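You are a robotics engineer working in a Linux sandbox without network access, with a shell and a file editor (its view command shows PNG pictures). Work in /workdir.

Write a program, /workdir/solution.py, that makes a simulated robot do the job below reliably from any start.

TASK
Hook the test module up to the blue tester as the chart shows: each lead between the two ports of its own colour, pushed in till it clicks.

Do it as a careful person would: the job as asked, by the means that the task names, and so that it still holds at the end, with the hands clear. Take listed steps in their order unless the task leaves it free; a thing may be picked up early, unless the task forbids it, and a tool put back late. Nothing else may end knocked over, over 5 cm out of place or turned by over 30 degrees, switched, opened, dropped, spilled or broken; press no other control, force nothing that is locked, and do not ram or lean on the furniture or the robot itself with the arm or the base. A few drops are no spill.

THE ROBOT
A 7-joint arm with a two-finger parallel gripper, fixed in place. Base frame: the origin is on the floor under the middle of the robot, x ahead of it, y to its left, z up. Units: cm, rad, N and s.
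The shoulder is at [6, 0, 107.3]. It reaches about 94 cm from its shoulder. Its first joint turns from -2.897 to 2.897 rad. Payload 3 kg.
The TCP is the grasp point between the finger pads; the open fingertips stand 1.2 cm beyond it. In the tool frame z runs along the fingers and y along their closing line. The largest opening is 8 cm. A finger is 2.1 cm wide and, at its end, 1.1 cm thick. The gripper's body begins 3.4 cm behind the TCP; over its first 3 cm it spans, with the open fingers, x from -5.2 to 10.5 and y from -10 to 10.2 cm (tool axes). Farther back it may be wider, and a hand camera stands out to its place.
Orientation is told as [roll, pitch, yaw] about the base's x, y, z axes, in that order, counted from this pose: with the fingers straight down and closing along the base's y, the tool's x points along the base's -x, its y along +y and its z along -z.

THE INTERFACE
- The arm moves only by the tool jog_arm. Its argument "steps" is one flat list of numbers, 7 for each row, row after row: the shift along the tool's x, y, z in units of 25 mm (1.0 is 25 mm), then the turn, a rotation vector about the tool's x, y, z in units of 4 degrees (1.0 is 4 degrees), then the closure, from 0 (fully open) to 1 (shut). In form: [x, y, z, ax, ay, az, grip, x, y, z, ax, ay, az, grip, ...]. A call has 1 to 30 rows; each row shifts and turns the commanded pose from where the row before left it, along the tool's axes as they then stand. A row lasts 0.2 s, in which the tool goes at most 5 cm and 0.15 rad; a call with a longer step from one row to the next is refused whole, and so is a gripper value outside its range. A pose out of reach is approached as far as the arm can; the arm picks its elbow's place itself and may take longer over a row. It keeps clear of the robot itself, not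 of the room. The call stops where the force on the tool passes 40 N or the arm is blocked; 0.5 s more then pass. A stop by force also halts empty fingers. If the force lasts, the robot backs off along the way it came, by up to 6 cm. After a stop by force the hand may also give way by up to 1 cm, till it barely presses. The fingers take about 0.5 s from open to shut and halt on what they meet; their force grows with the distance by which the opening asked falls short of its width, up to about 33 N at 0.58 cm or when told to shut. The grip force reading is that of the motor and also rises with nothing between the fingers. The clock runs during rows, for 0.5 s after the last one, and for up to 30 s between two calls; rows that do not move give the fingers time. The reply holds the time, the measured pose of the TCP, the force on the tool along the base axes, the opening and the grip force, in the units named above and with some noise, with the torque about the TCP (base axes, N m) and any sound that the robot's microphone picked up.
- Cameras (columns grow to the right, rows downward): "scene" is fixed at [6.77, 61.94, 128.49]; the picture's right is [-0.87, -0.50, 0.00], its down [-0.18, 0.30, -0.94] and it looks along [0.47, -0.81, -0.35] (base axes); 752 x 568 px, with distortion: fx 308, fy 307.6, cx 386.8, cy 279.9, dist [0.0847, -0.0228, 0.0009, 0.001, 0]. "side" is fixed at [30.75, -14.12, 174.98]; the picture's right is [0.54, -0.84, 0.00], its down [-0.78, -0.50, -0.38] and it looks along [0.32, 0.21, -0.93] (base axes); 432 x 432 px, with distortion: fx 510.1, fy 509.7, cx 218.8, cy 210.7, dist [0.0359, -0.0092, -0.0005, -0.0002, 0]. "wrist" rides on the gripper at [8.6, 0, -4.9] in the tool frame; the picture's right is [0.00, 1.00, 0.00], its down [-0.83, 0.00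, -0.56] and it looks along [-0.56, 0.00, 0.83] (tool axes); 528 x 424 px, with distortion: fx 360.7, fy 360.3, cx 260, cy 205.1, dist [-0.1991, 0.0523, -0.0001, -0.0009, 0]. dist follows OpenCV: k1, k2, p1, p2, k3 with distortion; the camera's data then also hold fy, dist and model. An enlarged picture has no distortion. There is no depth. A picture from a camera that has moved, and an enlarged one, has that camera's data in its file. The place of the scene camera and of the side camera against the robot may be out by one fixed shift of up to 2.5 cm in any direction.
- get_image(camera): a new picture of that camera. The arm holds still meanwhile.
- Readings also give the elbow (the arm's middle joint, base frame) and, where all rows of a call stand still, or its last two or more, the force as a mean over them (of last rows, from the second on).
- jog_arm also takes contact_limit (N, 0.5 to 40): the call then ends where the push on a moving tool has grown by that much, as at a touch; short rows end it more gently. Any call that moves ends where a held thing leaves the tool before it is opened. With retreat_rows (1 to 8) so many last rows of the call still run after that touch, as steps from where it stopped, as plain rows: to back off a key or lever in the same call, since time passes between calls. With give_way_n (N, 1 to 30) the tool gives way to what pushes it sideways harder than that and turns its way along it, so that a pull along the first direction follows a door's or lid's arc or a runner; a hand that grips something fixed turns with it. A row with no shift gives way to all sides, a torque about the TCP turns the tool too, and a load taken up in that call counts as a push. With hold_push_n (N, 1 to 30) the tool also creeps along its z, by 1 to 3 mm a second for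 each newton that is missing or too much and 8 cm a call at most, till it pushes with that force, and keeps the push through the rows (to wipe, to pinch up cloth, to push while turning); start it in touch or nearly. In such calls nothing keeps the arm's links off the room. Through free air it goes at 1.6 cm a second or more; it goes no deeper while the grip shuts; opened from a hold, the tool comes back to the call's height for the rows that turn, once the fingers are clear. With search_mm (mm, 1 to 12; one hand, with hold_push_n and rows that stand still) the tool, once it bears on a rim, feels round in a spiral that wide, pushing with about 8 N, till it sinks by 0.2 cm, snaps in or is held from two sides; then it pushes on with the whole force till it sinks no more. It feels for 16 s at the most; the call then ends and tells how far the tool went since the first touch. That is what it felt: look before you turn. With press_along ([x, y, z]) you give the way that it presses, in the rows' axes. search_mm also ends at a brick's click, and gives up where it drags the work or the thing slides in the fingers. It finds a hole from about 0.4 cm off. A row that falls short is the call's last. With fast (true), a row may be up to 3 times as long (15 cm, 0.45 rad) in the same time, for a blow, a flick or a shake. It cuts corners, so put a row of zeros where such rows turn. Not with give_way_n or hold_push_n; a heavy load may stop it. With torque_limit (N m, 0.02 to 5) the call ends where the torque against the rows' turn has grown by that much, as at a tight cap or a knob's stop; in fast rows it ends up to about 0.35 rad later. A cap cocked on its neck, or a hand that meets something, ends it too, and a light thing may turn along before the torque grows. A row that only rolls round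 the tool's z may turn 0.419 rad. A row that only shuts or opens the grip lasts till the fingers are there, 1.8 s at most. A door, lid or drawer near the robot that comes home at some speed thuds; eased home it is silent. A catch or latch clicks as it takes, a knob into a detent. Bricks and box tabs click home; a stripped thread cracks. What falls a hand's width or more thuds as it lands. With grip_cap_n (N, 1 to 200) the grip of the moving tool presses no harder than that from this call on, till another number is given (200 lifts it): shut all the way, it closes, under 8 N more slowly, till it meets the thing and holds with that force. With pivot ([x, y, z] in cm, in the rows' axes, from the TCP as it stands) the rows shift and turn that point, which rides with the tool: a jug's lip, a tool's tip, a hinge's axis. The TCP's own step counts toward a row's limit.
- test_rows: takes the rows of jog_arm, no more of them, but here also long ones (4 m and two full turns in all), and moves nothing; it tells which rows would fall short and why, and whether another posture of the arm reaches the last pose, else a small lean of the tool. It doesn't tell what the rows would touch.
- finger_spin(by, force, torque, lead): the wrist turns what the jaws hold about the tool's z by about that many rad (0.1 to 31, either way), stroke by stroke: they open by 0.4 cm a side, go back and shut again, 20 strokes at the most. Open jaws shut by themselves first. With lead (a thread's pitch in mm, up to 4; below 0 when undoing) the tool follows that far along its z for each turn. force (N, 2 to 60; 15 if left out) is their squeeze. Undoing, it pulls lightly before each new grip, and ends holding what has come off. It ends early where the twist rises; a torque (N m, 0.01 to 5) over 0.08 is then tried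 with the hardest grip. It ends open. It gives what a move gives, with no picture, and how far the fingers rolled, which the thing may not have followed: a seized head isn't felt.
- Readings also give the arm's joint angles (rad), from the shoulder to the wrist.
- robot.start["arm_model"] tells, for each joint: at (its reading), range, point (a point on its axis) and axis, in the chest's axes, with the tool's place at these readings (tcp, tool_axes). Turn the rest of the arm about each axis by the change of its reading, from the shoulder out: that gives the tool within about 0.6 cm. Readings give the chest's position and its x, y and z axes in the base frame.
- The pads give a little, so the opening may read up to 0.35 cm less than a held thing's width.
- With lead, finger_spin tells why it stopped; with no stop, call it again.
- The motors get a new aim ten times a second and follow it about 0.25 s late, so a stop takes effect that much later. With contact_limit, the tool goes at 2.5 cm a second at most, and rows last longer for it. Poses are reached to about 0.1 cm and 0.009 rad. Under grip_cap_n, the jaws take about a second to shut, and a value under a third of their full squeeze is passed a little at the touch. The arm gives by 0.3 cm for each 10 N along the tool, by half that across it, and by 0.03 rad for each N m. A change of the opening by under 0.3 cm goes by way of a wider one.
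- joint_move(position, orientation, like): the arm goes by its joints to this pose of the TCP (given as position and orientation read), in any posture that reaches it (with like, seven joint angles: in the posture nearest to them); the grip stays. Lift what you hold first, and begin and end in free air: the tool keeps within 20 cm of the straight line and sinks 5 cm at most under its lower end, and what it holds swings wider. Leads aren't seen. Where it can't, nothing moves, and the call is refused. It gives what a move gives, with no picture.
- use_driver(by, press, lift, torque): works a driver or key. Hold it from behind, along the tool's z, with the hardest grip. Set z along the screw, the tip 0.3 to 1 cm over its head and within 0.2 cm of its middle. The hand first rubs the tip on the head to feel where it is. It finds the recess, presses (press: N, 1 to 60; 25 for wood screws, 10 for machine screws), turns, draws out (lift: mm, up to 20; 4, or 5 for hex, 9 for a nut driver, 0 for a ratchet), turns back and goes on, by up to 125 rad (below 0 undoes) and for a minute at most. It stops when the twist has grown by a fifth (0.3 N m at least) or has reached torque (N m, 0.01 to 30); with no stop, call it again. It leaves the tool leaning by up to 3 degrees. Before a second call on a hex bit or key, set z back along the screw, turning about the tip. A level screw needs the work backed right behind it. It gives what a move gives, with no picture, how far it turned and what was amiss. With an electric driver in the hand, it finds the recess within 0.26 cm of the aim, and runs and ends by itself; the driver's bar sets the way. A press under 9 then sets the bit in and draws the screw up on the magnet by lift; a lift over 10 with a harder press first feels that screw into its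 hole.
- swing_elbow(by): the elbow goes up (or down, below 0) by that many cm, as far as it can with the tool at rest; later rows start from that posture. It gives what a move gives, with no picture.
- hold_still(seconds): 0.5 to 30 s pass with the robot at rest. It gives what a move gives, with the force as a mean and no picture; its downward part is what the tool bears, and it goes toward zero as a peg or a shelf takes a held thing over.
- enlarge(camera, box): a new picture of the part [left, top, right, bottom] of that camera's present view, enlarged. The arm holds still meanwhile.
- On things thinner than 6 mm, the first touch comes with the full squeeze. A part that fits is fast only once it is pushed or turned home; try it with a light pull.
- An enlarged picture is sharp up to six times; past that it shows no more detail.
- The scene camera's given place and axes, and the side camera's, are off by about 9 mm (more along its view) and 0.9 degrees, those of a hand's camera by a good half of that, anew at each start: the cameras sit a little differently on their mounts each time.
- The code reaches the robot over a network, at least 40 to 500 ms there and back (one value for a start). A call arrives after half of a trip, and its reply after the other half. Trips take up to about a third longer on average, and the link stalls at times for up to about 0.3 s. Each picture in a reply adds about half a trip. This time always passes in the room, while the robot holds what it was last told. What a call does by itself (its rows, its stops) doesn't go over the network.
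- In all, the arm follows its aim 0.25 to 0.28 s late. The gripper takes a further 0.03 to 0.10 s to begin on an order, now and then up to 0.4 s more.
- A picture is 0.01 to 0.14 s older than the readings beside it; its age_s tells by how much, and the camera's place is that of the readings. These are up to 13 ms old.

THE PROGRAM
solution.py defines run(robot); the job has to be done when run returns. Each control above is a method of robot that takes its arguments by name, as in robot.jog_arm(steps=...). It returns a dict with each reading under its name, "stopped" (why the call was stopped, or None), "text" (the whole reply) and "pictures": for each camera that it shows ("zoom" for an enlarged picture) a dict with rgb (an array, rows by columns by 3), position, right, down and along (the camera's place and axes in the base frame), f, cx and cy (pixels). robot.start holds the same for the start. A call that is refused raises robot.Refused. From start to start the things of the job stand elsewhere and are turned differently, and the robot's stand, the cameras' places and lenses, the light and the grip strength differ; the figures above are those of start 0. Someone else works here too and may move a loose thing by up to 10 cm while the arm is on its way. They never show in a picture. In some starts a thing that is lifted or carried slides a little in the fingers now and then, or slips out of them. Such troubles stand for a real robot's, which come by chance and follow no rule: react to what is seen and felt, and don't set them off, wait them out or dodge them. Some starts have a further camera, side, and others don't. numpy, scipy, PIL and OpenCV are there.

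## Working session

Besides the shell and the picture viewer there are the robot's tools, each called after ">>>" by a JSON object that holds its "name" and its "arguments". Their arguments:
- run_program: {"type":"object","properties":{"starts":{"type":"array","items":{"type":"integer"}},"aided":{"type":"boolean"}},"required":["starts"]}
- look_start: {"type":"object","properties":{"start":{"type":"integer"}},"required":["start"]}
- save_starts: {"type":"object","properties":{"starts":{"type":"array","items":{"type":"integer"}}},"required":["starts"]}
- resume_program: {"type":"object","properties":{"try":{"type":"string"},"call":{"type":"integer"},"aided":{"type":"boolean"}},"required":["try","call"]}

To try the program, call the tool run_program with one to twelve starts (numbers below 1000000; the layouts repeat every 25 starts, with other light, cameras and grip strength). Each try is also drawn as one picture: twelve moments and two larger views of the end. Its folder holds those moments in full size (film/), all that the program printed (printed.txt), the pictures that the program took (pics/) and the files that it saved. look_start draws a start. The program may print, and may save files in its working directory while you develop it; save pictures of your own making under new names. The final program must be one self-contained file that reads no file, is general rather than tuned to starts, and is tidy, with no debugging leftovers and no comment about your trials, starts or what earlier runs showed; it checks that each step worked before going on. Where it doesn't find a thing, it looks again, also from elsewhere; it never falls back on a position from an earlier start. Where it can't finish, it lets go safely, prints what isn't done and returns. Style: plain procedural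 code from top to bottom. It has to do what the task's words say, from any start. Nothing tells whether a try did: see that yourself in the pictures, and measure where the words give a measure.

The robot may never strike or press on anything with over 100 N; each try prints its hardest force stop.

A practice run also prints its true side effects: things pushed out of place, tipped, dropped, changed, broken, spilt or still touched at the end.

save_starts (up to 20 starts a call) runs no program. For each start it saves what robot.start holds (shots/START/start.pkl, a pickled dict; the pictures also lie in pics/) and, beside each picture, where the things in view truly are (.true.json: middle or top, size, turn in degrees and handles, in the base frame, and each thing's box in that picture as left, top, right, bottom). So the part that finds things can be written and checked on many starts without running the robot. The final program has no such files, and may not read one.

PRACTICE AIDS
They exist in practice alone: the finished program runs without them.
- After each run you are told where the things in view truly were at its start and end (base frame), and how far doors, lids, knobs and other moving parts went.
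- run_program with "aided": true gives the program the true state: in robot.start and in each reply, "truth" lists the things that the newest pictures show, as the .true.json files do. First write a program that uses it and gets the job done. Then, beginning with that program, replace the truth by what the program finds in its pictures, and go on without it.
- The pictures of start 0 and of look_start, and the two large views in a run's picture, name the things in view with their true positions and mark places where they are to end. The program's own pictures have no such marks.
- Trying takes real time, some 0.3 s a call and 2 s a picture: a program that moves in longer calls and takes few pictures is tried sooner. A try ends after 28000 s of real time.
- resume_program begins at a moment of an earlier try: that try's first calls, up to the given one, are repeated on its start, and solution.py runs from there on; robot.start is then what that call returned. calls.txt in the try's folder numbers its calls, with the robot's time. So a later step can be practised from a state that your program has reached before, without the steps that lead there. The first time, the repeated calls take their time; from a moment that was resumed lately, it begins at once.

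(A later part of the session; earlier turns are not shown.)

```bash
cd /workdir; cat dev/p3.py
```

```text
# ---------------------------------------------------------------- room for the hand

@functools.lru_cache(maxsize=None)
def hand_points(opening):
    """Points over the surface of the fingers, the gripper's body and the camera, in tool axes."""
    fingers = [[x, side * (opening / 2 + share * thickness), z]
               for side in (-1, 1) for x in (-1.05, 0.0, 1.05) for share in (0.0, 1.0)
               for z, thickness in ((1.2, 1.1), (0.3, 1.2), (-0.6, 1.3), (-2.0, 2.0))]
    body = [[x, y, z] for y in np.linspace(-10.2, 10.2, 15)
            for x, z in ((-2.1, -3.4), (0.0, -3.4), (2.1, -3.4), (-2.8, -6.0), (2.8, -6.0), (-3.2, -9.0), (3.2, -9.0))]
    block = [[-5.2, y, z] for y in (-2.1, 0.0, 2.1) for z in (-4.4, -6.0, -8.0, -10.0)]
    camera = [[x, y, z] for y in (-1.5, 0.0, 1.5) for x, z in ((7.8, -3.9), (9.35, -4.78), (10.5, -6.6))]
    return np.array(fingers + body + block + camera)


def clearance(points, blocks):
    """The least gap between points and blocks; a block counts as reaching down to the bench."""
    if not blocks:
        return np.inf
    middles, axes, lows, highs = (np.array(part) for part in zip(*blocks))
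    local = (points[None] - middles[:, None]) @ axes
    outside = np.maximum(lows[:, None] - local, local - highs[:, None])
    outside[..., 2] = local[..., 2] - highs[:, None, 2]
    deepest = np.maximum(np.maximum(outside[..., 0], outside[..., 1]), outside[..., 2]).min()
    if deepest <= 0:
        return float(deepest)
    outside = np.maximum(outside, 0.0)
    return float(np.sqrt(np.einsum("bpi,bpi->bp", outside, outside).min()))


def other_plug_blocks(job, plug):
    return [plug_block(other) for other in job.plugs if (other.kind, other.colour) != (plug.kind, plug.colour)]


def way_is_clear(job, poses, points, margin=0.5):
    """Whether points that ride with the tool pass the boxes and seated plugs along these poses."""
    blocks = fixed_blocks(job)
    for (start, first), (end, last) in zip(poses, poses[1:]):
        turn = Rotation.from_matrix(first.T @ last).as_rotvec()
        count = int(np.linalg.norm(end - start) / 1.5 + np.linalg.norm(turn) / 0.12) + 2
        for share in np.linspace(0.0, 1.0, count):
            axes = first @ cv2.Rodrigues(turn * share)[0]
            if clearance(start + share * (end - start) + points @ axes.T, blocks) < margin:
                return False
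    return True


# ---------------------------------------------------------------- planning

def nominal_hold(colour, tilt, behind):
    """Where the middle of a plug sits in the tool's axes when it was picked up from the bench."""
    depth = 1.2 * np.cos(np.radians(tilt)) + 1.05 * np.sin(np.radians(tilt)) + TIP_GAP - BODY_RADIUS[colour]
    return hand_axes(0.0, tilt).T @ [behind, 0.0, -depth]


def plan_seating(job, kind, colour, tilt, held, also_seated=()):
    """The hand's pose with a held plug home in its port, rolled about the plug as far as room demands."""
    box = job.boxes[kind]
    middle = seated_plug(job, kind, colour).middle
    blocks = [box_block(other) for other in job.boxes.values() if other is not box]
    blocks += [plug_block(seated_plug(job, *port)) for port in {*job.seated, *also_seated} - {(kind, colour)}]
    seatings = []
    for lean in range(-33, 34, 3):
        axes = hand_axes(box.heading, tilt, lean)
        position = middle - axes @ held
        points = position + hand_points(3.0) @ axes.T
        room = min(clearance(points, blocks), points[:, 2].min() - job.bench - 0.5)
        seatings.append(SimpleNamespace(position=position, axes=axes, lean=lean, room=room,
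                                        cost=0.02 * abs(lean) + 2.0 * max(0.0, 0.7 - room)))
    return min(seatings, key=lambda seating: seating.cost)


def port_grips(kind):
    """(cost, tilt, behind) of the grips for a box; only a well tilted hand clears the tall tester."""
    return ((0.0, 30.0, 0.8),) if kind == "tester" else ((0.0, 20.0, 0.6), (0.3, 30.0, 0.6), (0.4, 10.0, 0.6))


def would_block_a_port(job, port):
    """Whether a plug in this port would take the last room from a port that is still empty."""
    def room(other, also_seated):
        return max(plan_seating(job, *other, tilt, nominal_hold(other[1], tilt, behind), also_seated).room
                   for _, tilt, behind in port_grips(other[0]))
    inner = [other for other in (PORT_ORDER[0], PORT_ORDER[4]) if other != port and other not in job.seated]
    return any(room(other, [port]) < min(0.4, room(other, []) - 0.1) for other in inner)


def make_grip(cost, behind, turn, tilt, lean=0.0, gap=TIP_GAP, on_lead=None):
    """A way to take hold of a plug, or of its lead at the place and heading `on_lead`.

    `behind` is how far the TCP lies behind the middle of the body, `turn` the hand's heading
    against the plug's and `gap` how far the fingertips stay above its underside.
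    """
    return SimpleNamespace(cost=cost, behind=behind, turn=turn, tilt=tilt, lean=lean, gap=gap, on_lead=on_lead)


def plugging_grips(job, plug):
    """Grips with which a plug can be pushed home."""
    grips = []
    for cost, tilt, behind in port_grips(plug.kind):
        seating = plan_seating(job, plug.kind, plug.colour, tilt, nominal_hold(plug.colour, tilt, behind))
        grips += [make_grip(cost + seating.cost + 0.06 * abs(turn), behind, turn, tilt) for turn in (0, -8, 8, -16, 16)]
    least = min(grip.cost for grip in grips)
    for grip in grips:
        grip.cost -= least
    return [grip for grip in grips if grip.cost < 2.0]


def shifting_grips(job, plug):
    """Grips on a plug or its lead that are good enough to lay it down somewhere else."""
    grips = []
    lead = [(place, heading + 180.0) for place, heading in trace_lead(job, plug, 14)]
    for turn, flip, tilt in itertools.product((0, -15, 15, -30, 30), (0, 180), (5.0, 28.0)):
        cost = 0.02 * abs(turn) + 0.01 * tilt + flip / 400
        grips += [make_grip(cost + 0.04 * abs(lean) + gap + 0.3 * (behind < 0), behind, turn + flip, tilt, lean, gap)
                  for lean in (0, -10, 10) for behind in (0.5, -0.7) for gap in (0.15, 0.66)]
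        grips += [make_grip(cost + 1.0 + 0.08 * index, 0.0, turn + flip, tilt, gap=0.0, on_lead=lead[index])
                  for index in range(2, len(lead), 2)]
    return grips


def try_grip(job, plug, grip, spare, fixed, loose):
    """The grasp that a grip gives with `spare` room between the fingers, with its cost; None if it does not fit."""
    radius = LEAD_RADIUS if grip.on_lead else BODY_RADIUS[plug.colour]
    skew = np.radians(abs(wrap(2 * grip.turn)) / 2)
    opening = round(2 * radius / np.cos(skew) + 2.1 * np.tan(skew) + spare + 0.4 * bool(grip.on_lead), 1)
    if grip.on_lead:
        position, heading = np.r_[grip.on_lead[0][:2], job.bench], grip.on_lead[1]
        axes = hand_axes(heading + grip.turn, grip.tilt)
    else:
        position, heading = plug_points(plug, [-grip.behind, 0.0, 0.0]), plug.heading
        tilt = min(grip.tilt + plug.rise * np.cos(np.radians(grip.turn)), 33.0)
        axes = hand_axes(heading + grip.turn, tilt, grip.lean)
    points = hand_points(opening) @ axes.T
    position[2] = max(position[2] - radius, job.bench) + grip.gap - points[:, 2].min()
    room = min(clearance(points + position, fixed) - 0.45, clearance(points + position, loose) - 0.1)
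    if room < 0:
        return None
    swept = position + np.array([[x, side * y, 1.2] for x in (-1.3, -0.6, 0.0, 0.6, 1.2) for side in (-1, 1)
                                 for y in np.linspace(radius + 0.1, opening / 2 + 1.2, 6)]) @ axes.T
    in_the_way = np.maximum(on_map(job, job.others_lying[plug.colour], swept) * (swept[:, 2] < job.bench + 0.62),
                            on_map(job, job.others_hanging[plug.colour], swept))
    cost = grip.cost + 0.3 * (spare < 1.0) + 0.8 * max(0.0, 0.6 - room) + 40.0 * in_the_way.mean()
    return SimpleNamespace(cost=cost, position=position, axes=axes, opening=opening, plug=plug, grip=grip,
                           heading=heading + grip.turn)


def plan_grasp(job, plug, grips, alone=False):
    """The cheapest of these grips that has room, or None; `alone` leaves out the other loose plugs."""
    fixed = fixed_blocks(job)
    loose = [] if alone else other_plug_blocks(job, plug)
    best, unreachable = None, 0
    for grip, spare in itertools.product(sorted(grips, key=lambda grip: grip.cost), (1.8, 0.9)):
        if unreachable > 40 or best and (alone or grip.cost >= best.cost):
            break
        grasp = try_grip(job, plug, grip, spare, fixed, loose)
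        if grasp and (best is None or grasp.cost < best.cost):
            if posture_for(job, grasp.position, grasp.axes) is None:
                unreachable += 1
            else:
                best, best.grips = grasp, grips
    return best


def plan_rest(job, grasp):
    """The hand's pose that lays a plug on a free place where it is easy to pick up again, or None."""
    plug = grasp.plug
    taken = (job.others_lying[plug.colour] > 0.5) | (job.others_hanging[plug.colour] > 0.5) | (job.inland < 2.0)
    free = cv2.distanceTransform((~taken).astype(np.uint8), cv2.DIST_L2, 5) * MAP_CELL
    lead = trace_lead(job, plug, 20)
    root = lead[-1][0] if len(lead) > 8 else plug_points(plug, [-20.0, 0.0, 0.0])
    span = np.linalg.norm(plug_points(plug, [-6.0, 0.0, 0.0]) - root)
    anchors = [port_place(job.boxes[kind], colour) for kind, colour in job.seated if colour == plug.colour]
    box = job.boxes[plug.kind]
    spots = map_points(job, BODY_RADIUS[plug.colour])[::8, ::8].reshape(-1, 3)
    spots = spots[np.linalg.norm(spots - plug.middle, axis=1) < 28.0]
    for anchor in anchors:
        spots = spots[np.linalg.norm(spots - anchor, axis=1) < 46.0]
    distance = np.linalg.norm(spots - plug.middle, axis=1)
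    rests = []
    for heading in box.heading + np.arange(-100.0, 101.0, 20.0):
        gaps = np.min([on_map(job, free, spots + x * ahead(heading)) for x in (-2.5, -0.7, 1.5)], axis=0)
        tails = spots - 6.0 * ahead(heading) - root
        bend = np.abs(wrap(np.degrees(np.arctan2(tails[:, 1], tails[:, 0])) - heading))
        pull = np.linalg.norm(tails, axis=1) - span
        inland = np.minimum(on_map(job, job.inland, spots), on_map(job, job.inland, spots - 12.0 * ahead(heading)) + 2.0)
        costs = (1.2 * np.maximum(0.0, 3.6 - gaps) + 0.08 * np.abs(distance - 5.0) + 0.025 * bend
                 + np.maximum(0.05 * pull, -0.2 * pull) + 0.3 * np.maximum(0.0, 9.0 - inland))
        if grasp.grip.on_lead:
            costs += 0.02 * abs(wrap(heading - plug.heading))
        rests += [(costs[index], spots[index], heading) for index in np.flatnonzero(gaps > 1.2)]
    rests.sort(key=lambda rest: rest[0])
    fixed, loose = fixed_blocks(job), other_plug_blocks(job, plug)
    _, tilt, behind = port_grips(plug.kind)[0]
    held = nominal_hold(plug.colour, tilt, behind)
    unreachable = 0
    for cost, middle, heading in rests[:2500]:
        next_axes = hand_axes(heading, tilt)
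        next_points = middle + (hand_points(4.0) - held) @ next_axes.T
        if clearance(next_points, fixed) < 1.2 or clearance(next_points * [1, 1, 0], fixed[:2]) < 2.5:
            continue
        spin = frame(heading - plug.heading - wrap(2 * grasp.grip.turn) / 2)
        position, axes = middle + spin @ (grasp.position - plug.middle) + 0.15 * UP, spin @ grasp.axes
        points = position + hand_points(grasp.opening) @ axes.T
        if clearance(points, fixed) < 0.6 or clearance(np.vstack([points, next_points]), loose) < 0.1:
            continue
        if posture_for(job, position, axes) is not None and posture_for(job, middle, next_axes) is not None:
            return SimpleNamespace(cost=cost, position=position, axes=axes)
        unreachable += 1
        if unreachable > 40:
            break
    return None


def plan_plugging(job, plug):
    grasp = plan_grasp(job, plug, plugging_grips(job, plug))
    if grasp:
        grasp.cost += 5.0 * plug.covered
    return grasp


def plan_shift(job, plug):
    grips = shifting_grips(job, plug)
    for flipped in (None, False, True):
        grasp = plan_grasp(job, plug, [grip for grip in grips if flipped in (None, abs(grip.turn) > 90)])
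        if grasp is None and flipped is None:
            return None
        rest = grasp and plan_rest(job, grasp)
        if rest:
            grasp.cost += 0.3 * rest.cost
            grasp.grips = [grasp.grip]
            return grasp
    return None


def plan_rake(job, plug):
    """A stroke of the shut fingers that draws a plug's lead away from the boxes, or None."""
    fixed = fixed_blocks(job)
    loose = [plug_block(other) for other in job.plugs]
    box = min(job.boxes.values(), key=lambda box: clearance(plug.middle[None], [box_block(box)]))
    hooks = [(1.0, plug_points(plug, [-0.8, 0.0, 0.0]), plug.heading, BODY_RADIUS[plug.colour])]
    hooks += [(0.13 * abs(index - 2), place, heading, LEAD_RADIUS)
              for index, (place, heading) in enumerate(trace_lead(job, plug, 26))]
    shut = hand_points(0.0)
    strokes = []
    for (hook_cost, place, lead_heading, radius), swing in itertools.product(hooks, (0, -30, 30, -60, 60)):
        way = ahead(box.heading + 180.0 + swing)
        across = leftward(lead_heading) * np.sign(leftward(lead_heading) @ way)
        if across @ way > 0.6:
            cost = hook_cost + 0.008 * abs(swing) + 2.0 * (1.0 - across @ way)
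            cost += job.dice.uniform(0.0, 0.8) * job.tries[rake, plug.kind, plug.colour]
            strokes += [(cost + 0.005 * abs(turn) + 0.01 * tilt + 0.7 - gap, place, radius + gap, way, across, turn, tilt)
                        for turn in (0, -30, 30) for tilt in (12.0, 22.0, 31.0) for gap in (0.7, 0.2)]
    for cost, place, offset, way, across, turn, tilt in sorted(strokes, key=lambda stroke: stroke[0]):
        axes = hand_axes(box.heading + turn, tilt)
        tips = shut[shut[:, 2] > 1.0] @ axes.T
        start = place - (np.max(tips @ across - 0.5 * (tips[:, 2] - tips[:, 2].min())) + offset) * across
        start[2] = job.bench + TIP_GAP - tips[:, 2].min()
        if clearance(start + shut @ axes.T, fixed) < 0.15 or clearance(start + shut @ axes.T, loose) < 0.0:
            continue
        lengths = [length for length in range(5, 13) if on_map(job, job.inland, [start + length * way])[0] > 11.0]
        poses = [(start, axes), (start + max(lengths, default=4) * way, axes)]
        if way_is_clear(job, poses, shut, 0.15) and all(posture_for(job, *pose) is not None for pose in poses):
            return SimpleNamespace(cost=cost, start=start, end=poses[1][0], axes=axes, way=way, plug=plug)
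    return None


# ---------------------------------------------------------------- handling the plugs

def rise_clear(job, height=20.0):
    if job.tcp[2] < job.bench + height - 0.5:
        go(job, np.r_[job.aim[0][:2], job.bench + height], job.aim[1])


def let_go(job, opening, way=UP):
    set_opening(job, opening)
    go(job, job.aim[0] + 2.5 * way, job.aim[1], step=1.5)
    rise_clear(job)


def is_holding(job, grasp):
    if grasp.grip.on_lead:
        return 0.06 < job.reply["opening"] < 0.75
    return abs(job.reply["opening"] - (2 * BODY_RADIUS[grasp.plug.colour] - 0.1)) < 0.22


def close_in(job, grasp):
    """Look at a plug twice on the way down to it; returns the grasp planned anew, or None if it is gone."""
    rough = plug = grasp.plug
    views = []
    for height, slack in ((9.0, (2.0, 2.0, 0.05, 20.0, 1.0)), (4.0, (2.0, 2.0, 0.15, 20.0, 5.0))):
        job.grip = 1.0 - grasp.opening / 8.0
        if not go(job, grasp.position + height * UP, grasp.axes, step=3.0):
            return None
        views.append(photograph(job))
        guess = make_plug(plug.colour, np.r_[plug.middle[:2], rough.middle[2]], plug.heading)
        plug = fit_plug(job, views, guess, slack)
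        print(f'  look q{plug.quality:.2f} d{((plug.middle-rough.middle)@frame(plug.heading)).round(2)} h{plug.heading-rough.heading:.1f} r{plug.rise:.1f}')  # DBG
        if len(views) == 2 and abs(plug.middle[2] - rough.middle[2]) < 0.17 and abs(plug.rise) < 6.0:
            plug = fit_plug(job, views, guess, (2.0, 2.0, 0.01, 20.0, 0.05))
        plug.kind, plug.covered = rough.kind, rough.covered
        grasp = plan_grasp(job, plug, grasp.grips) if plug.quality > 0.45 else None
        if grasp is None:
            return None
    return grasp


def pick_up(job, grasp):
    """Take hold of a plug or its lead; returns the grasp as made, or None."""
    if not travel(job, grasp.position + 21.0 * UP, grasp.axes):
        return None
    if grasp.grip.on_lead:
        job.grip = 1.0 - grasp.opening / 8.0
        if not go(job, grasp.position + 5.0 * UP, grasp.axes, step=3.0):
            return None
    else:
        grasp = close_in(job, grasp)
        if grasp is None:
            return None
    if abs(job.reply["opening"] - grasp.opening) > 0.2:
        set_opening(job, grasp.opening)
    above = grasp.position + 2.4 * UP
    if not go(job, above, grasp.axes, step=1.0, contact_limit=8.0):
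        return None
    trim(job, above, grasp.axes)
    if not go(job, job.aim[0] - 2.4 * UP, job.aim[1], step=0.4, contact_limit=5.0):
        print('  touch', (job.tcp - grasp.position).round(2), job.reply['wrist_force'])  # DBG
        if job.tcp[2] > grasp.position[2] + 0.45:
            return None
    before = job.tcp  # DBG
    set_opening(job, 0.0)
    plug = grasp.plug
    print(f'  grip {job.reply["opening"]} {((before-grasp.position)@frame(plug.heading)).round(2)} {((job.tcp-grasp.position)@frame(plug.heading)).round(2)} F{job.reply["wrist_force"]} c{grasp.cost:.1f} {[v for k,v in vars(grasp.grip).items()][1:6]} {bool(grasp.grip.on_lead)}')  # DBG
    if not is_holding(job, grasp):
        set_opening(job, grasp.opening)
        return None
    grasp.held = job.axes.T @ (plug.middle - job.tcp) * [1.0, 0.0, 1.0]
    grasp.tilt = np.degrees(np.arcsin(-job.axes[2, 0])) - plug.rise
    grasp.along = job.axes.T @ ahead(plug.heading)
    return grasp


def carry(job, grasp, position, axes):
    """Take a held plug to just over a pose, as low as the boxes allow; returns whether it got there."""
    load = np.array([grasp.held + x * grasp.along + [0.0, y, 1.0] for x in (-1.7, 1.7, 3.2) for y in (-1.0, 1.0)])
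    points = np.vstack([hand_points(2.0), load])
    backward = -job.aim[1] @ grasp.along
    if grasp.plug.covered:
        grasp.plug.covered = False
        drawn_back = job.aim[0] + 5.0 * backward + 0.4 * UP
        if way_is_clear(job, [job.aim, (drawn_back, job.aim[1])], points, 0.2):
            go(job, drawn_back, job.aim[1], step=1.0, contact_limit=6.0)
    for height, slack in itertools.product((8.5, 10.5, 13.0, 17.0), (1.5, 0.0)):
        level = job.bench + height
        poses = [(np.r_[(job.aim[0] + slack * backward)[:2], level], job.aim[1]), (np.r_[position[:2], level], axes)]
        if way_is_clear(job, poses, points) and way_is_clear(job, [job.aim, poses[0]], points, 0.1):
            break
    arrived = follow(job, poses, step=2.0, contact_limit=6.0)
    print(f'  carry h{height} {arrived} {str(job.reply["stopped"])[:60]} {job.reply["opening"]} F{job.reply["wrist_force"]}')  # DBG
    return arrived and is_holding(job, grasp)


def lay_down(job, grasp, rest=None):
    """Lay a held plug on the bench, at a planned place or else where it was picked up."""
    origin = SimpleNamespace(position=grasp.position + 0.15 * UP, axes=grasp.axes)
    for place in filter(None, (rest, origin)):
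        if is_holding(job, grasp) and carry(job, grasp, place.position, place.axes):
            break
    if is_holding(job, grasp):
        go(job, np.r_[job.aim[0][:2], place.position[2]], job.aim[1], step=0.5, contact_limit=4.0)
    let_go(job, grasp.opening)


def shift(job, grasp):
    """Move a plug to a place where it can be gripped well."""
    grasp = pick_up(job, grasp)
    if grasp:
        lay_down(job, grasp, plan_rest(job, grasp))


def rake(job, stroke):
    """Draw a lead away from a box with the shut fingers."""
    if not travel(job, stroke.start + 21.0 * UP, stroke.axes):
        return
    job.grip = 1.0
    above = stroke.start + 12.0 * UP
    if not go(job, above, stroke.axes):
        return
    trim(job, above, stroke.axes)
    go(job, job.aim[0] - 12.0 * UP, job.aim[1], step=0.5, contact_limit=5.0)
    print('  rake down', ((job.tcp - stroke.start)@frame(job.heading)).round(2), str(job.reply['stopped'])[:30], job.reply['wrist_force'])  # DBG
    if job.tcp[2] < stroke.start[2] + 0.9:
        go(job, job.aim[0] + stroke.end - stroke.start, job.aim[1], step=0.5, contact_limit=8.0)
        print('  rake end', ((job.tcp - stroke.end)@frame(job.heading)).round(2), str(job.reply['stopped'])[:30], job.reply['wrist_force'])  # DBG
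    go(job, job.aim[0] - 0.4 * stroke.way * (np.linalg.norm(job.tcp - stroke.start) > 2.0) + 1.5 * UP, job.aim[1])


def push_home(job, box, home, pin):
    """Push the held plug in until the TCP is at `home`; returns whether it clicked."""
    way = ahead(box.heading)

    def short():
        return (home - job.tcp) @ way

    job.snaps = 0
    go(job, job.aim[0] + (short() - 0.6) * way, job.aim[1], step=0.3, contact_limit=8.0)
    print(f'  push1 short {short():.2f} {bool(job.reply["stopped"])} F{(job.reply["wrist_force"]@frame(box.heading)).round(1)} snaps {job.snaps}')  # DBG
    if short() < pin - 0.1:
        go(job, job.aim[0] + (short() + 0.9) * way, job.aim[1], step=0.2, contact_limit=22.0)
        print(f'  push2 short {short():.2f} {bool(job.reply["stopped"])} F{(job.reply["wrist_force"]@frame(box.heading)).round(1)} snaps {job.snaps}')  # DBG
    if not job.snaps:
        send_rows(job, [[0, 0, 0, 0, 0, 0, job.grip]] * 4, hold_push_n=22.0, search_mm=4.0,
                  press_along=(job.axes.T @ way).tolist())
        job.aim = (job.tcp, job.axes)
        print(f'  search {((job.tcp-home)@frame(box.heading)).round(2)} {job.reply["text"][:300]!r} snaps {job.snaps}')  # DBG
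    return job.snaps > 0


def leave_port(job, box, colour):
    away = -job.axes[:, 2] + (job.axes[:, 2] @ ahead(box.heading) - 0.1) * ahead(box.heading)
    let_go(job, 2 * BODY_RADIUS[colour] + 1.2, away / np.linalg.norm(away))


def plug_in(job, grasp):
    """Pick a plug up and push it into its port; if that fails, lay it down again."""
    grasp = pick_up(job, grasp)
    if grasp is None:
        return
    plug, box = grasp.plug, job.boxes[grasp.plug.kind]
    pin = PIN_LENGTH[plug.colour]
    seating = plan_seating(job, plug.kind, plug.colour, grasp.tilt, grasp.held)
    print(f'  seating lean {seating.lean} room {seating.room:.2f}')  # DBG
    ready = seating.position - (pin + 0.9) * ahead(box.heading)
    if carry(job, grasp, ready, seating.axes) and go(job, ready, seating.axes, step=0.5, contact_limit=8.0):
        trim(job, ready, seating.axes, 0.05)
        photograph(job)  # DBG
        note(job, 'held', (plug.colour, plug.kind, grasp.held, grasp.tilt, job.tcp, job.axes))  # DBG
        if is_holding(job, grasp) and push_home(job, box, seating.position, pin):
            job.seated.add((plug.kind, plug.colour))
            leave_port(job, box, plug.colour)
            return
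        go(job, ready, seating.axes, step=0.5)
    print('  failed at', ((job.tcp-ready)@frame(box.heading)).round(2), str(job.reply['stopped'])[:80])  # DBG
    lay_down(job, grasp)


def push_again(job, kind, plug):
    """Grip a plug that stands out of its port and push it home."""
    box = job.boxes[kind]
    _, tilt, behind = port_grips(kind)[0]
    seating = plan_seating(job, kind, plug.colour, tilt, nominal_hold(plug.colour, tilt, behind))
    position = seating.position + plug.middle - seated_plug(job, kind, plug.colour).middle
    if travel(job, position + 18.0 * UP, seating.axes):
        job.grip = 0.5
        if go(job, position + 10.0 * UP, seating.axes) and go(job, position, seating.axes, step=0.5, contact_limit=5.0):
            trim(job, position, seating.axes)
            set_opening(job, 0.0)
            push_home(job, box, seating.position, np.inf)
        leave_port(job, box, plug.colour)


# ---------------------------------------------------------------- the job

def assign_boxes(job):
    """Send the end of a lead that lies more to the left to the box on the left."""
    left = leftward(job.heading)
    kinds = sorted(job.boxes, key=lambda kind: -job.boxes[kind].middle @ left)
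    for colour in COLOURS:
        ends = sorted((plug for plug in job.plugs if plug.colour == colour), key=lambda plug: -plug.middle @ left)
        free = [kind for kind in kinds if (kind, colour) not in job.seated]
        if len(ends) < len(free) and ends and (plug_points(ends[0], [12.0, 0.0, 0.0]) - job.centre) @ left < 0:
            free.reverse()
        for plug, kind in zip(ends, free):
            plug.kind = kind


def survey(job):
    """Photograph the bench until every loose plug is found or the places to look from run out."""
    rise_clear(job)
    views = []
    for opening, stations in ((8.0, ((10, 21, 0, -12, 44), (10, -21, 0, -12, 44))),
                              (0.0, ((5, 0, 0, -12, 40),)),
                              (0.0, ((5, 38, 0, -15, 42), (5, -38, 0, -15, 42))),
                              (8.0, ((14, 16, 50, -10, 34), (14, -16, -50, -10, 34)))):
        if abs(job.reply["opening"] - opening) > 0.5:
            set_opening(job, opening)
        stations = sorted(stations, key=lambda station: -station[1] * ((job.tcp - job.centre) @ leftward(job.heading)))
        for back, left, turn, tilt, distance in stations:
            target = job.centre - back * ahead(job.heading) + left * leftward(job.heading)
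            view = look_at(job, target, job.heading + turn, tilt, distance, travel)
            if view:
                views.append(view)
        if views and read_bench(job, views):
            break
    if not views:
        raise GiveUp("the bench could not be looked at")
    assign_boxes(job)


def check_ports(job):
    """Look down on each row of ports, note which hold a plug, and list the plugs that are not home."""
    standing_out = []
    for kind, box in job.boxes.items():
        rise_clear(job)
        unseen = [colour for colour in COLOURS if (kind, colour) in job.seated]
        for left, tilt, distance in ((0.0, -27.0, 28.0), (7.0, -20.0, 26.0), (-7.0, -20.0, 26.0)):
            target = box.middle + left * leftward(box.heading) - 1.5 * ahead(box.heading)
            view = look_at(job, target, box.heading, tilt, distance, travel) if unseen else None
            for colour in list(unseen) if view else []:
                home = seated_plug(job, kind, colour)
                plug = fit_plug(job, [view], home, (1.0, 0.1, 0.1, 1.0, 1.0))
                out = (home.middle - plug.middle) @ ahead(box.heading)
                print(f'  check {kind} {colour} q{plug.quality:.2f} out {out:.2f}')  # DBG
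                if plug.quality > 0.5:
                    unseen.remove(colour)
                    if out > 0.35:
                        standing_out.append((kind, plug))
        job.seated -= {(kind, colour) for colour in unseen}
    return standing_out


def next_move(job):
    """The most pressing thing to do next, as (action, plan), or None; a lower rank goes first.

    Plugs that only a rake can reach are freed first, as plugs in the ports would bar the way later.
    """
    options = []
    for plug in job.plugs:
        port = (plug.kind, plug.colour)
        rank = 0.7 * PORT_ORDER.index(port) - 1.5 * (port == PORT_ORDER[0])
        rank -= 0.4 * max(0.0, 7.0 - on_map(job, job.inland, [plug.middle])[0])
        if plan_grasp(job, plug, plugging_grips(job, plug), alone=True):
            options += [(rank + 12.0 * would_block_a_port(job, port), plug_in, plan_plugging, plug),
                        (rank + 3.0, shift, plan_shift, plug), (rank + 12.0, rake, plan_rake, plug)]
        elif plan_grasp(job, plug, [grip for grip in shifting_grips(job, plug) if not grip.on_lead], alone=True):
            options += [(rank - 1.0, shift, plan_shift, plug), (rank + 4.0, rake, plan_rake, plug)]
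        else:
            options += [(0.1 * rank - 6.0, rake, plan_rake, plug), (rank - 1.0, shift, plan_shift, plug)]
    options = [(rank + 3.0 * job.tries[action, plug.kind, plug.colour], action, planner, plug)
               for rank, action, planner, plug in options]
    best, best_rank = None, np.inf
    for rank, action, planner, plug in sorted(options, key=lambda option: option[0]):
        plan = planner(job, plug) if rank < best_rank else None
        if rank < best_rank: print(f'   opt {action.__name__[:2]} {plug.kind[0]}-{plug.colour} {rank:.1f}+{plan.cost if plan else np.inf:.1f}', end='')  # DBG
        if plan and rank + plan.cost < best_rank:
            best, best_rank = (action, plan), rank + plan.cost
    print()  # DBG
    return best
```

```bash
cd /workdir; cat dev/p9.py dev/dbg.py dev/build.sh dev/util.py dev/maps.py; ls runs; ls runs/010_start4
```

```text
def new_job(robot):
    job = SimpleNamespace(robot=robot, grip=0.0, snaps=0, mount=np.zeros(6), boxes={}, seated=set(), plugs=[],
                          tries=collections.Counter(), dice=np.random.default_rng(0))
    take_reading(job, robot.start)
    job.aim = (job.tcp, job.axes)
    picture = robot.start["pictures"]["wrist"]
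    job.camera_place = job.axes.T @ (picture["position"] - job.tcp)
    job.camera_along = job.axes.T @ picture["along"]
    return job


def connect_leads(job):
    for step in range(MOST_MOVES):
        if len(job.seated) == len(PORT_ORDER):
            standing_out = check_ports(job)
            for kind, plug in standing_out:
                push_again(job, kind, plug)
            if standing_out:
                continue
            if len(job.seated) == len(PORT_ORDER):
                return
        survey(job)
        dump(job, step)  # DBG
        move = next_move(job)
        if move is None:
            raise GiveUp("no loose plug can be found and reached")
        action, plan = move
        print(step, action.__name__, plan.plug.colour, plan.plug.kind, 't', job.reply['time'], len(job.plugs), '/', 8 - len(job.seated))  # DBG
        job.tries[action, plan.plug.kind, plan.plug.colour] += 1
        action(job, plan)
    raise GiveUp("too many attempts")


def run(robot):
    job = new_job(robot)
    quiet()  # DBG
    try:
        search_boxes(job)
        measure_boxes(job)
        connect_leads(job)
        loud('All done', job.reply['time'], sum(job.tries.values()))  # DBG
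        print("All four leads are plugged in.")
    except (GiveUp, robot.Refused) as reason:
        missing = [f"{colour} in the {kind}" for kind, colour in PORT_ORDER if (kind, colour) not in job.seated]
        loud('NOT done', reason, missing)  # DBG
        print(f"Not done ({reason}). Not plugged in: {', '.join(missing)}.")


import builtins, pickle
_log = []
def print(*a, **k):
    if _log:
        builtins.print(*a, **k, file=_log[0], flush=True)
    else:
        builtins.print(*a, **k)
def quiet():
    _log.append(open('log.txt', 'w'))
def loud(*a):
    builtins.print(*a)
_notes = []
def note(job, name, value):
    _notes.append((name, job.reply['time'], value)); pickle.dump(_notes, open('notes.pkl', 'wb'))
def drawmap(job):
    m=job.map; im=np.zeros(m['red'].shape+(3,))
    for k,c in dict(bench=(90,130,90),red=(0,0,255),yellow=(0,230,230),blue=(255,100,0)).items(): im+=m[k][...,None]*np.array(c)
    im+=((m['seen']==0)*70)[...,None]; im+=np.max(list(job.others_hanging.values()),axis=0)[...,None]*np.array([90,0,90]); im=np.clip(im,0,255).astype(np.uint8)
    for c,ax,lo,hi in fixed_blocks(job)+[plug_block(p) for p in job.plugs]:
        a=map_cells(job,c+np.array([[lo[0],lo[1],0],[hi[0],lo[1],0],[hi[0],hi[1],0],[lo[0],hi[1],0]])@ax.T); cv2.polylines(im,[a.round().astype(np.int32)],True,(255,255,255),1)
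    return im[::-1,::-1][30:400,60:820].copy()
def dump(job, step):
    cv2.imwrite(f'map{step:02d}.png',drawmap(job))
    h=lambda m:{k:(v*255).astype(np.uint8) if k!='seen' else v.astype(np.float16) for k,v in m.items()}
    import gzip
    pickle.dump(dict(mount=job.mount,boxes=job.boxes,seated=job.seated,plugs=job.plugs,tries={(k[0].__name__,)+k[1:]:v for k,v in job.tries.items()},map=h(job.map),hang=h(job.others_hanging),inland=job.inland.astype(np.float16)),gzip.open(f'state{step:02d}.pkl.gz','wb',1))
#!/bin/bash
cd /workdir
if [ "$1" = final ]; then cat dev/p1.py dev/p2.py dev/p3.py dev/p9.py | grep -v '# DBG$' > solution.py
else cat dev/p1.py dev/p2.py dev/p3.py dev/p9.py dev/dbg.py > solution.py; fi
cp solution.py /tmp/sol.py; python -m py_compile solution.py && python -m pyflakes solution.py 2>/dev/null; rm -rf __pycache__
import json,pickle,glob,cv2,numpy as np
def load(f):
    p=json.load(open(f[:-4]+'.json')); p={k:(np.array(v) if isinstance(v,list) else v) for k,v in p.items()}
    p['rgb']=cv2.imread(f)[:,:,::-1].copy(); return p
def start(i): return pickle.load(open(f'/workdir/shots/{i}/start.pkl','rb'))
def loadview(S,job,f,opening=8.0):
    p=load(f); v=S.develop(p)
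    A=np.stack([[0,1,0],[-.827,0,-.562],[-.562,0,.827]],1); v.tool=v.axes@A.T; v.tcp=v.place-v.tool@np.array([8.6,0,-4.9]); v.opening=opening; v.file=f
    return v
def truth(i):
    th={}
    for f in glob.glob(f'/workdir/shots/{i%25}/pics/*true.json'):
        for t in json.load(open(f))['things']: th[(t['name'],tuple(t['centre']))]=t
    return list(th.values())
def drawmap(S,job,extra=()):
    m=job.map; im=np.zeros(m['red'].shape+(3,))
    for k,c in dict(bench=(90,130,90),red=(0,0,255),yellow=(0,230,230),blue=(255,100,0)).items(): im+=m[k][...,None]*np.array(c)
    im+=((m['seen']==0)*70)[...,None]; im+=m['black'][...,None]*np.array([120,0,120]); im=np.clip(im,0,255).astype(np.uint8)
    for p in job.plugs:
        a=S.map_cells(job,S.plug_points(p,[[-1.7,-1,0],[1.7,-1,0],[3,0,0],[1.7,1,0],[-1.7,1,0]])); cv2.polylines(im,[a.round().astype(np.int32)],True,(255,255,255),1)
        for q,h in S.trace_lead(job,p,25): cv2.circle(im,tuple(S.map_cells(job,q).round().astype(int)),1,(255,255,255),-1)
    return im[::-1,::-1].copy()
import cv2,numpy as np,glob,sys
d=sys.argv[1]; sel=[int(a) for a in sys.argv[2:]]
fs=sorted(glob.glob(d+'/map*.png')); ims=[]
for f in fs:
    i=int(f[-6:-4])
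    if sel and i not in sel: continue
    im=cv2.imread(f); 
    if len(sel)==0 or len(sel)>6: im=cv2.resize(im,None,fx=.66,fy=.66,interpolation=cv2.INTER_AREA)
    cv2.putText(im,str(i),(5,25),0,.8,(255,255,255),2); ims.append(im)
c=3 if ims[0].shape[1]<600 else 2
while len(ims)%c: ims.append(ims[0]*0)
cv2.imwrite('/tmp/m.png',np.vstack([np.hstack(ims[j:j+c]) for j in range(0,len(ims),c)]))
003_start0
004_start0
005_start0
006_start0
007_start0
007_start3
008_start10
008_start12
008_start13
008_start14
008_start16
008_start18
008_start20
008_start24
008_start4
008_start5
008_start7
008_start8
009_start18
010_start10
010_start12
010_start13
010_start18
010_start24
010_start4
calls.txt
film
film.png
log.txt
map00.png
map01.png
map02.png
map03.png
map04.png
map05.png
map06.png
map07.png
map08.png
map09.png
map10.png
map11.png
map12.png
map13.png
map14.png
notes.pkl
pics
printed.txt
solution.py
state00.pkl.gz
state01.pkl.gz
state02.pkl.gz
state03.pkl.gz
state04.pkl.gz
state05.pkl.gz
state06.pkl.gz
state07.pkl.gz
state08.pkl.gz
state09.pkl.gz
state10.pkl.gz
state11.pkl.gz
state12.pkl.gz
state13.pkl.gz
state14.pkl.gz
```

```bash
cd /workdir; cat runs/010_start4/log.txt; python dev/maps.py runs/010_start4
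```

```text
DBG calib [17, 14] 0.118 [(array([57.67, 44.74, 78.71]), np.float64(37.86)), (array([38.12, 73.15, 78.72]), np.float64(49.11))]
   opt ra t-yellow -5.6+1.1   opt ra t-blue -5.5+2.5
0 rake yellow tester t 51.9 8 / 8
  rake down [-0.34  0.06  0.07] None [-0.8, -0.3, 0.2]
  rake end [ 3.33 -2.52 -0.01] stopped in row 18: the force o [0.6, 0.9, 0.8]
   opt ra m-yellow -5.9+0.2
1 rake yellow module t 82.2 8 / 8
  rake down [ 0.12 -0.09 -0.03] None [-0.3, 0.7, 1.6]
  rake end [ 4.55  0.53 -0.03] stopped in row 17: the force o [-1.6, -2.9, 4.0]
   opt ra t-blue -5.5+0.6
2 rake blue tester t 113.8 8 / 8
  rake down [-0.2  -0.1  -0.03] None [0.4, -0.1, 0.3]
  rake end [ 1.78  0.86 -0.02] stopped in row 23: the force o [0.3, 0.6, 0.2]
   opt pl m-blue -1.5+0.2
3 plug_in blue module t 147.6 8 / 8
  look q0.86 d[-0.02 -0.06 -0.01] h1.1 r-0.1
  look q0.97 d[ 0.28 -0.08 -0.13] h2.9 r-3.8
  grip 1.56 [-0.03 -0.05  0.08] [-0.03 -0.04  0.08] F[-0.3, -0.2, -0.1] c0.2 [0.6, 0, 20.0, 0.0, 0.12] False
  seating lean -24 room 0.74
  carry h13.0 True None 1.55 F[-0.4, -0.1, 0.1]
  push1 short 0.80 True F[-0.3 -1.2  0.9] snaps 0
  push2 short 0.30 True F[-3.2 -4.9  0.2] snaps 0
  search [-0.2  -0.2   0.16] 'time: 210.3\nposition: [44.29, 64.45, 79.65]\norientation: [-0.366, -0.315, 0.997]\nwrist_force: [-5.0, -4.5, -1.7]\nmean force: [-4.18, -6.5, 0.24]\nmoment: [0.05, -0.01, 0.22]\nopening: 1.55\ngrasp_force: 33.7\njoint angles: [1.644, 1.075, -0.684, 1.52, 0.304, 0.497, 0.134]\nelbow: [8.98, 31.2, 116.66]\njoi' snaps 1
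   opt ra m-yellow -2.9+inf   opt sh m-yellow -0.3+inf   opt pl m-black 1.4+0.0
4 plug_in black module t 223.3 7 / 7
  look q0.77 d[ 0.02  0.1  -0.01] h4.5 r-0.0
  look q0.89 d[ 0.41  0.1  -0.1 ] h4.1 r-5.8
  grip 1.95 [ 0.   -0.08 -0.03] [-0.01 -0.08 -0.03] F[0.8, -0.1, 0.0] c0.0 [0.6, 0, 20.0, 0.0, 0.12] False
  seating lean 0 room 3.40
  carry h8.5 True None 1.95 F[0.8, -0.5, -0.1]
  push1 short 0.70 False F[-3.7 -3.3  0.8] snaps 0
  push2 short -0.25 True F[ 3.5  0.7 -0.8] snaps 1
   opt ra m-yellow -2.9+inf   opt sh m-yellow -0.3+inf   opt pl m-red 2.1+0.1
5 plug_in red module t 275.4 6 / 6
  look q1.00 d[-0.05  0.03 -0.01] h0.1 r-0.1
  look q1.00 d[ 0.04  0.03 -0.09] h0.2 r-1.5
  grip 1.94 [ 0.03 -0.05  0.11] [ 0.02 -0.04  0.1 ] F[0.2, -0.1, 0.9] c0.1 [0.6, 0, 20.0, 0.0, 0.12] False
  seating lean 0 room 2.36
  carry h8.5 True None 1.94 F[0.2, -0.7, 0.6]
  push1 short 0.78 False F[-3.4 -0.3 -3. ] snaps 0
  push2 short -0.73 False F[-15.9   0.2  -0.4] snaps 1
   opt pl t-red 2.8+inf   opt pl t-black 3.5+inf   opt sh t-blue 3.9+2.2   opt pl t-yellow 4.2+inf   opt sh t-red 5.8+2.3
6 shift blue tester t 356.4 4 / 5
  look q1.00 d[-0.01  0.07 -0.01] h-0.8 r-0.2
  look q1.00 d[ 0.16  0.12 -0.12] h-0.2 r-2.4
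  grip 0.0 [-0.11  0.05  0.03] [-0.1   0.05  0.02] F[0.3, -0.3, -0.2] c1.9 [0.5, 30, 28.0, 10, 0.15] False
   opt ra t-blue -2.5+0.6
7 rake blue tester t 412.8 4 / 5
  rake down [-0.03 -0.08 -0.03] None [0.1, 0.3, 0.0]
  rake end [ 7.5  -0.92 -0.03] stopped in row 7: the force on [0.5, -0.2, 1.1]
   opt pl t-red 2.8+inf   opt pl t-black 3.5+inf   opt pl t-yellow 4.2+inf   opt sh t-red 5.8+2.3   opt sh t-black 6.5+2.5   opt sh t-blue 6.9+2.6   opt sh t-yellow 7.2+5.6
8 shift red tester t 465.4 4 / 5
  look q0.91 d[ 0.05 -0.   -0.  ] h1.2 r-0.0
  look q0.88 d[ 0.11 -0.03 -0.05] h1.0 r-1.8
  grip 1.97 [ 0.02 -0.    0.07] [ 0.01 -0.01  0.09] F[-0.3, -0.3, 0.5] c1.0 [-0.7, -15, 5.0, 0, 0.15] False
  carry h10.5 True None 1.94 F[0.0, 0.2, -0.9]
   opt ra t-blue 0.5+1.0
9 rake blue tester t 536.7 4 / 5
  rake down [ 0.11  0.09 -0.05] stopped in row 25: the force o [0.2, 0.8, 0.4]
  rake end [ 4.61 -0.41 -0.04] stopped in row 16: the force o [-0.6, -1.0, 1.2]
   opt pl t-red 2.8+0.0
10 plug_in red tester t 590.9 4 / 5
  look q1.00 d[ 0.03 -0.01 -0.01] h0.1 r-0.2
  look q1.00 d[ 0.07 -0.01  0.01] h0.2 r-3.6
  grip 1.99 [ 0.09 -0.01 -0.03] [ 0.07 -0.03 -0.02] F[-0.6, -0.1, 1.0] c0.0 [0.8, 0, 30.0, 0.0, 0.12] False
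  seating lean 0 room 3.40
  carry h17.0 True None 1.98 F[0.5, 0.4, -1.2]
  push1 short 0.77 False F[-4.9 -3.2 -2. ] snaps 0
  push2 short -0.42 True F[ 5.2 -1.1 -1. ] snaps 1
   opt pl t-black 3.5+inf   opt pl t-yellow 4.2+inf   opt pl t-blue 4.9+inf   opt sh t-black 6.5+2.4   opt sh t-yellow 7.2+2.6
11 shift black tester t 669.9 3 / 4
  look q0.80 d[ 0.1   0.03 -0.01] h-1.8 r-0.0
   opt pl t-black 3.5+inf   opt pl t-yellow 4.2+inf   opt pl t-blue 4.9+inf   opt sh t-yellow 7.2+2.6   opt sh t-black 9.5+2.4
12 shift yellow tester t 714.9 3 / 4
  look q1.00 d[-0.1   0.06  0.  ] h-2.1 r-0.0
  look q1.00 d[-0.13  0.08  0.04] h-2.1 r-1.4
  grip 0.01 [ 0.04 -0.02 -0.06] [0.03 0.23 0.4 ] F[0.2, 2.5, 9.2] c2.3 [0.5, -30, 28.0, -10, 0.66] False
   opt pl t-black 3.5+0.7
13 plug_in black tester t 772.9 3 / 4
  look q0.98 d[ 0.09  0.04 -0.01] h-0.2 r-0.2
  look q0.98 d[ 0.14  0.02 -0.  ] h0.2 r-2.9
  touch [ 0.13 -0.    0.28] [0.6, 0.1, 0.6]
  grip 1.93 [0.11 0.07 0.28] [-0.01  0.03  0.32] F[0.2, -0.3, 1.4] c0.7 [0.8, 0, 30.0, 0.0, 0.12] False
  seating lean 0 room 1.64
  carry h17.0 True None 1.92 F[-0.5, 0.2, -1.5]
  push1 short 0.80 False F[-3.6  2.4  0. ] snaps 0
  push2 short -0.33 False F[-19.4   1.1   4.4] snaps 1
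   opt pl t-yellow 4.2+1.5   opt pl t-blue 4.9+inf
14 plug_in yellow tester t 855.1 2 / 3
  look q1.00 d[ 0.01 -0.02  0.  ] h-1.4 r-0.1
  look q1.00 d[ 0.04 -0.02 -0.  ] h-1.4 r-0.8
  grip 1.56 [ 0.13 -0.01  0.06] [0.08 0.03 0.06] F[-0.1, 0.0, 0.3] c1.5 [0.8, 0, 30.0, 0.0, 0.12] False
  seating lean 0 room 3.63
  carry h17.0 True None 1.55 F[0.4, 0.1, -0.5]
  push1 short 1.00 True F[-0.9  0.3 -0.2] snaps 0
  search [-0.12  0.09 -0.41] 'time: 904.8\nposition: [62.48, 34.41, 79.19]\norientation: [0.009, -0.497, 0.656]\nwrist_force: [-0.8, -0.4, -0.5]\nmean force: [-7.03, -4.68, 0.47]\nmoment: [-0.05, 0.03, -0.01]\nopening: 1.54\ngrasp_force: 34.5\njoint angles: [0.37, 0.721, 0.11, 2.039, -0.387, -0.106, 0.173]\nelbow: [30.54, 10.55, 125.34]\n' snaps 1
Not done (too many attempts). Not plugged in: yellow in the module, blue in the tester.
```

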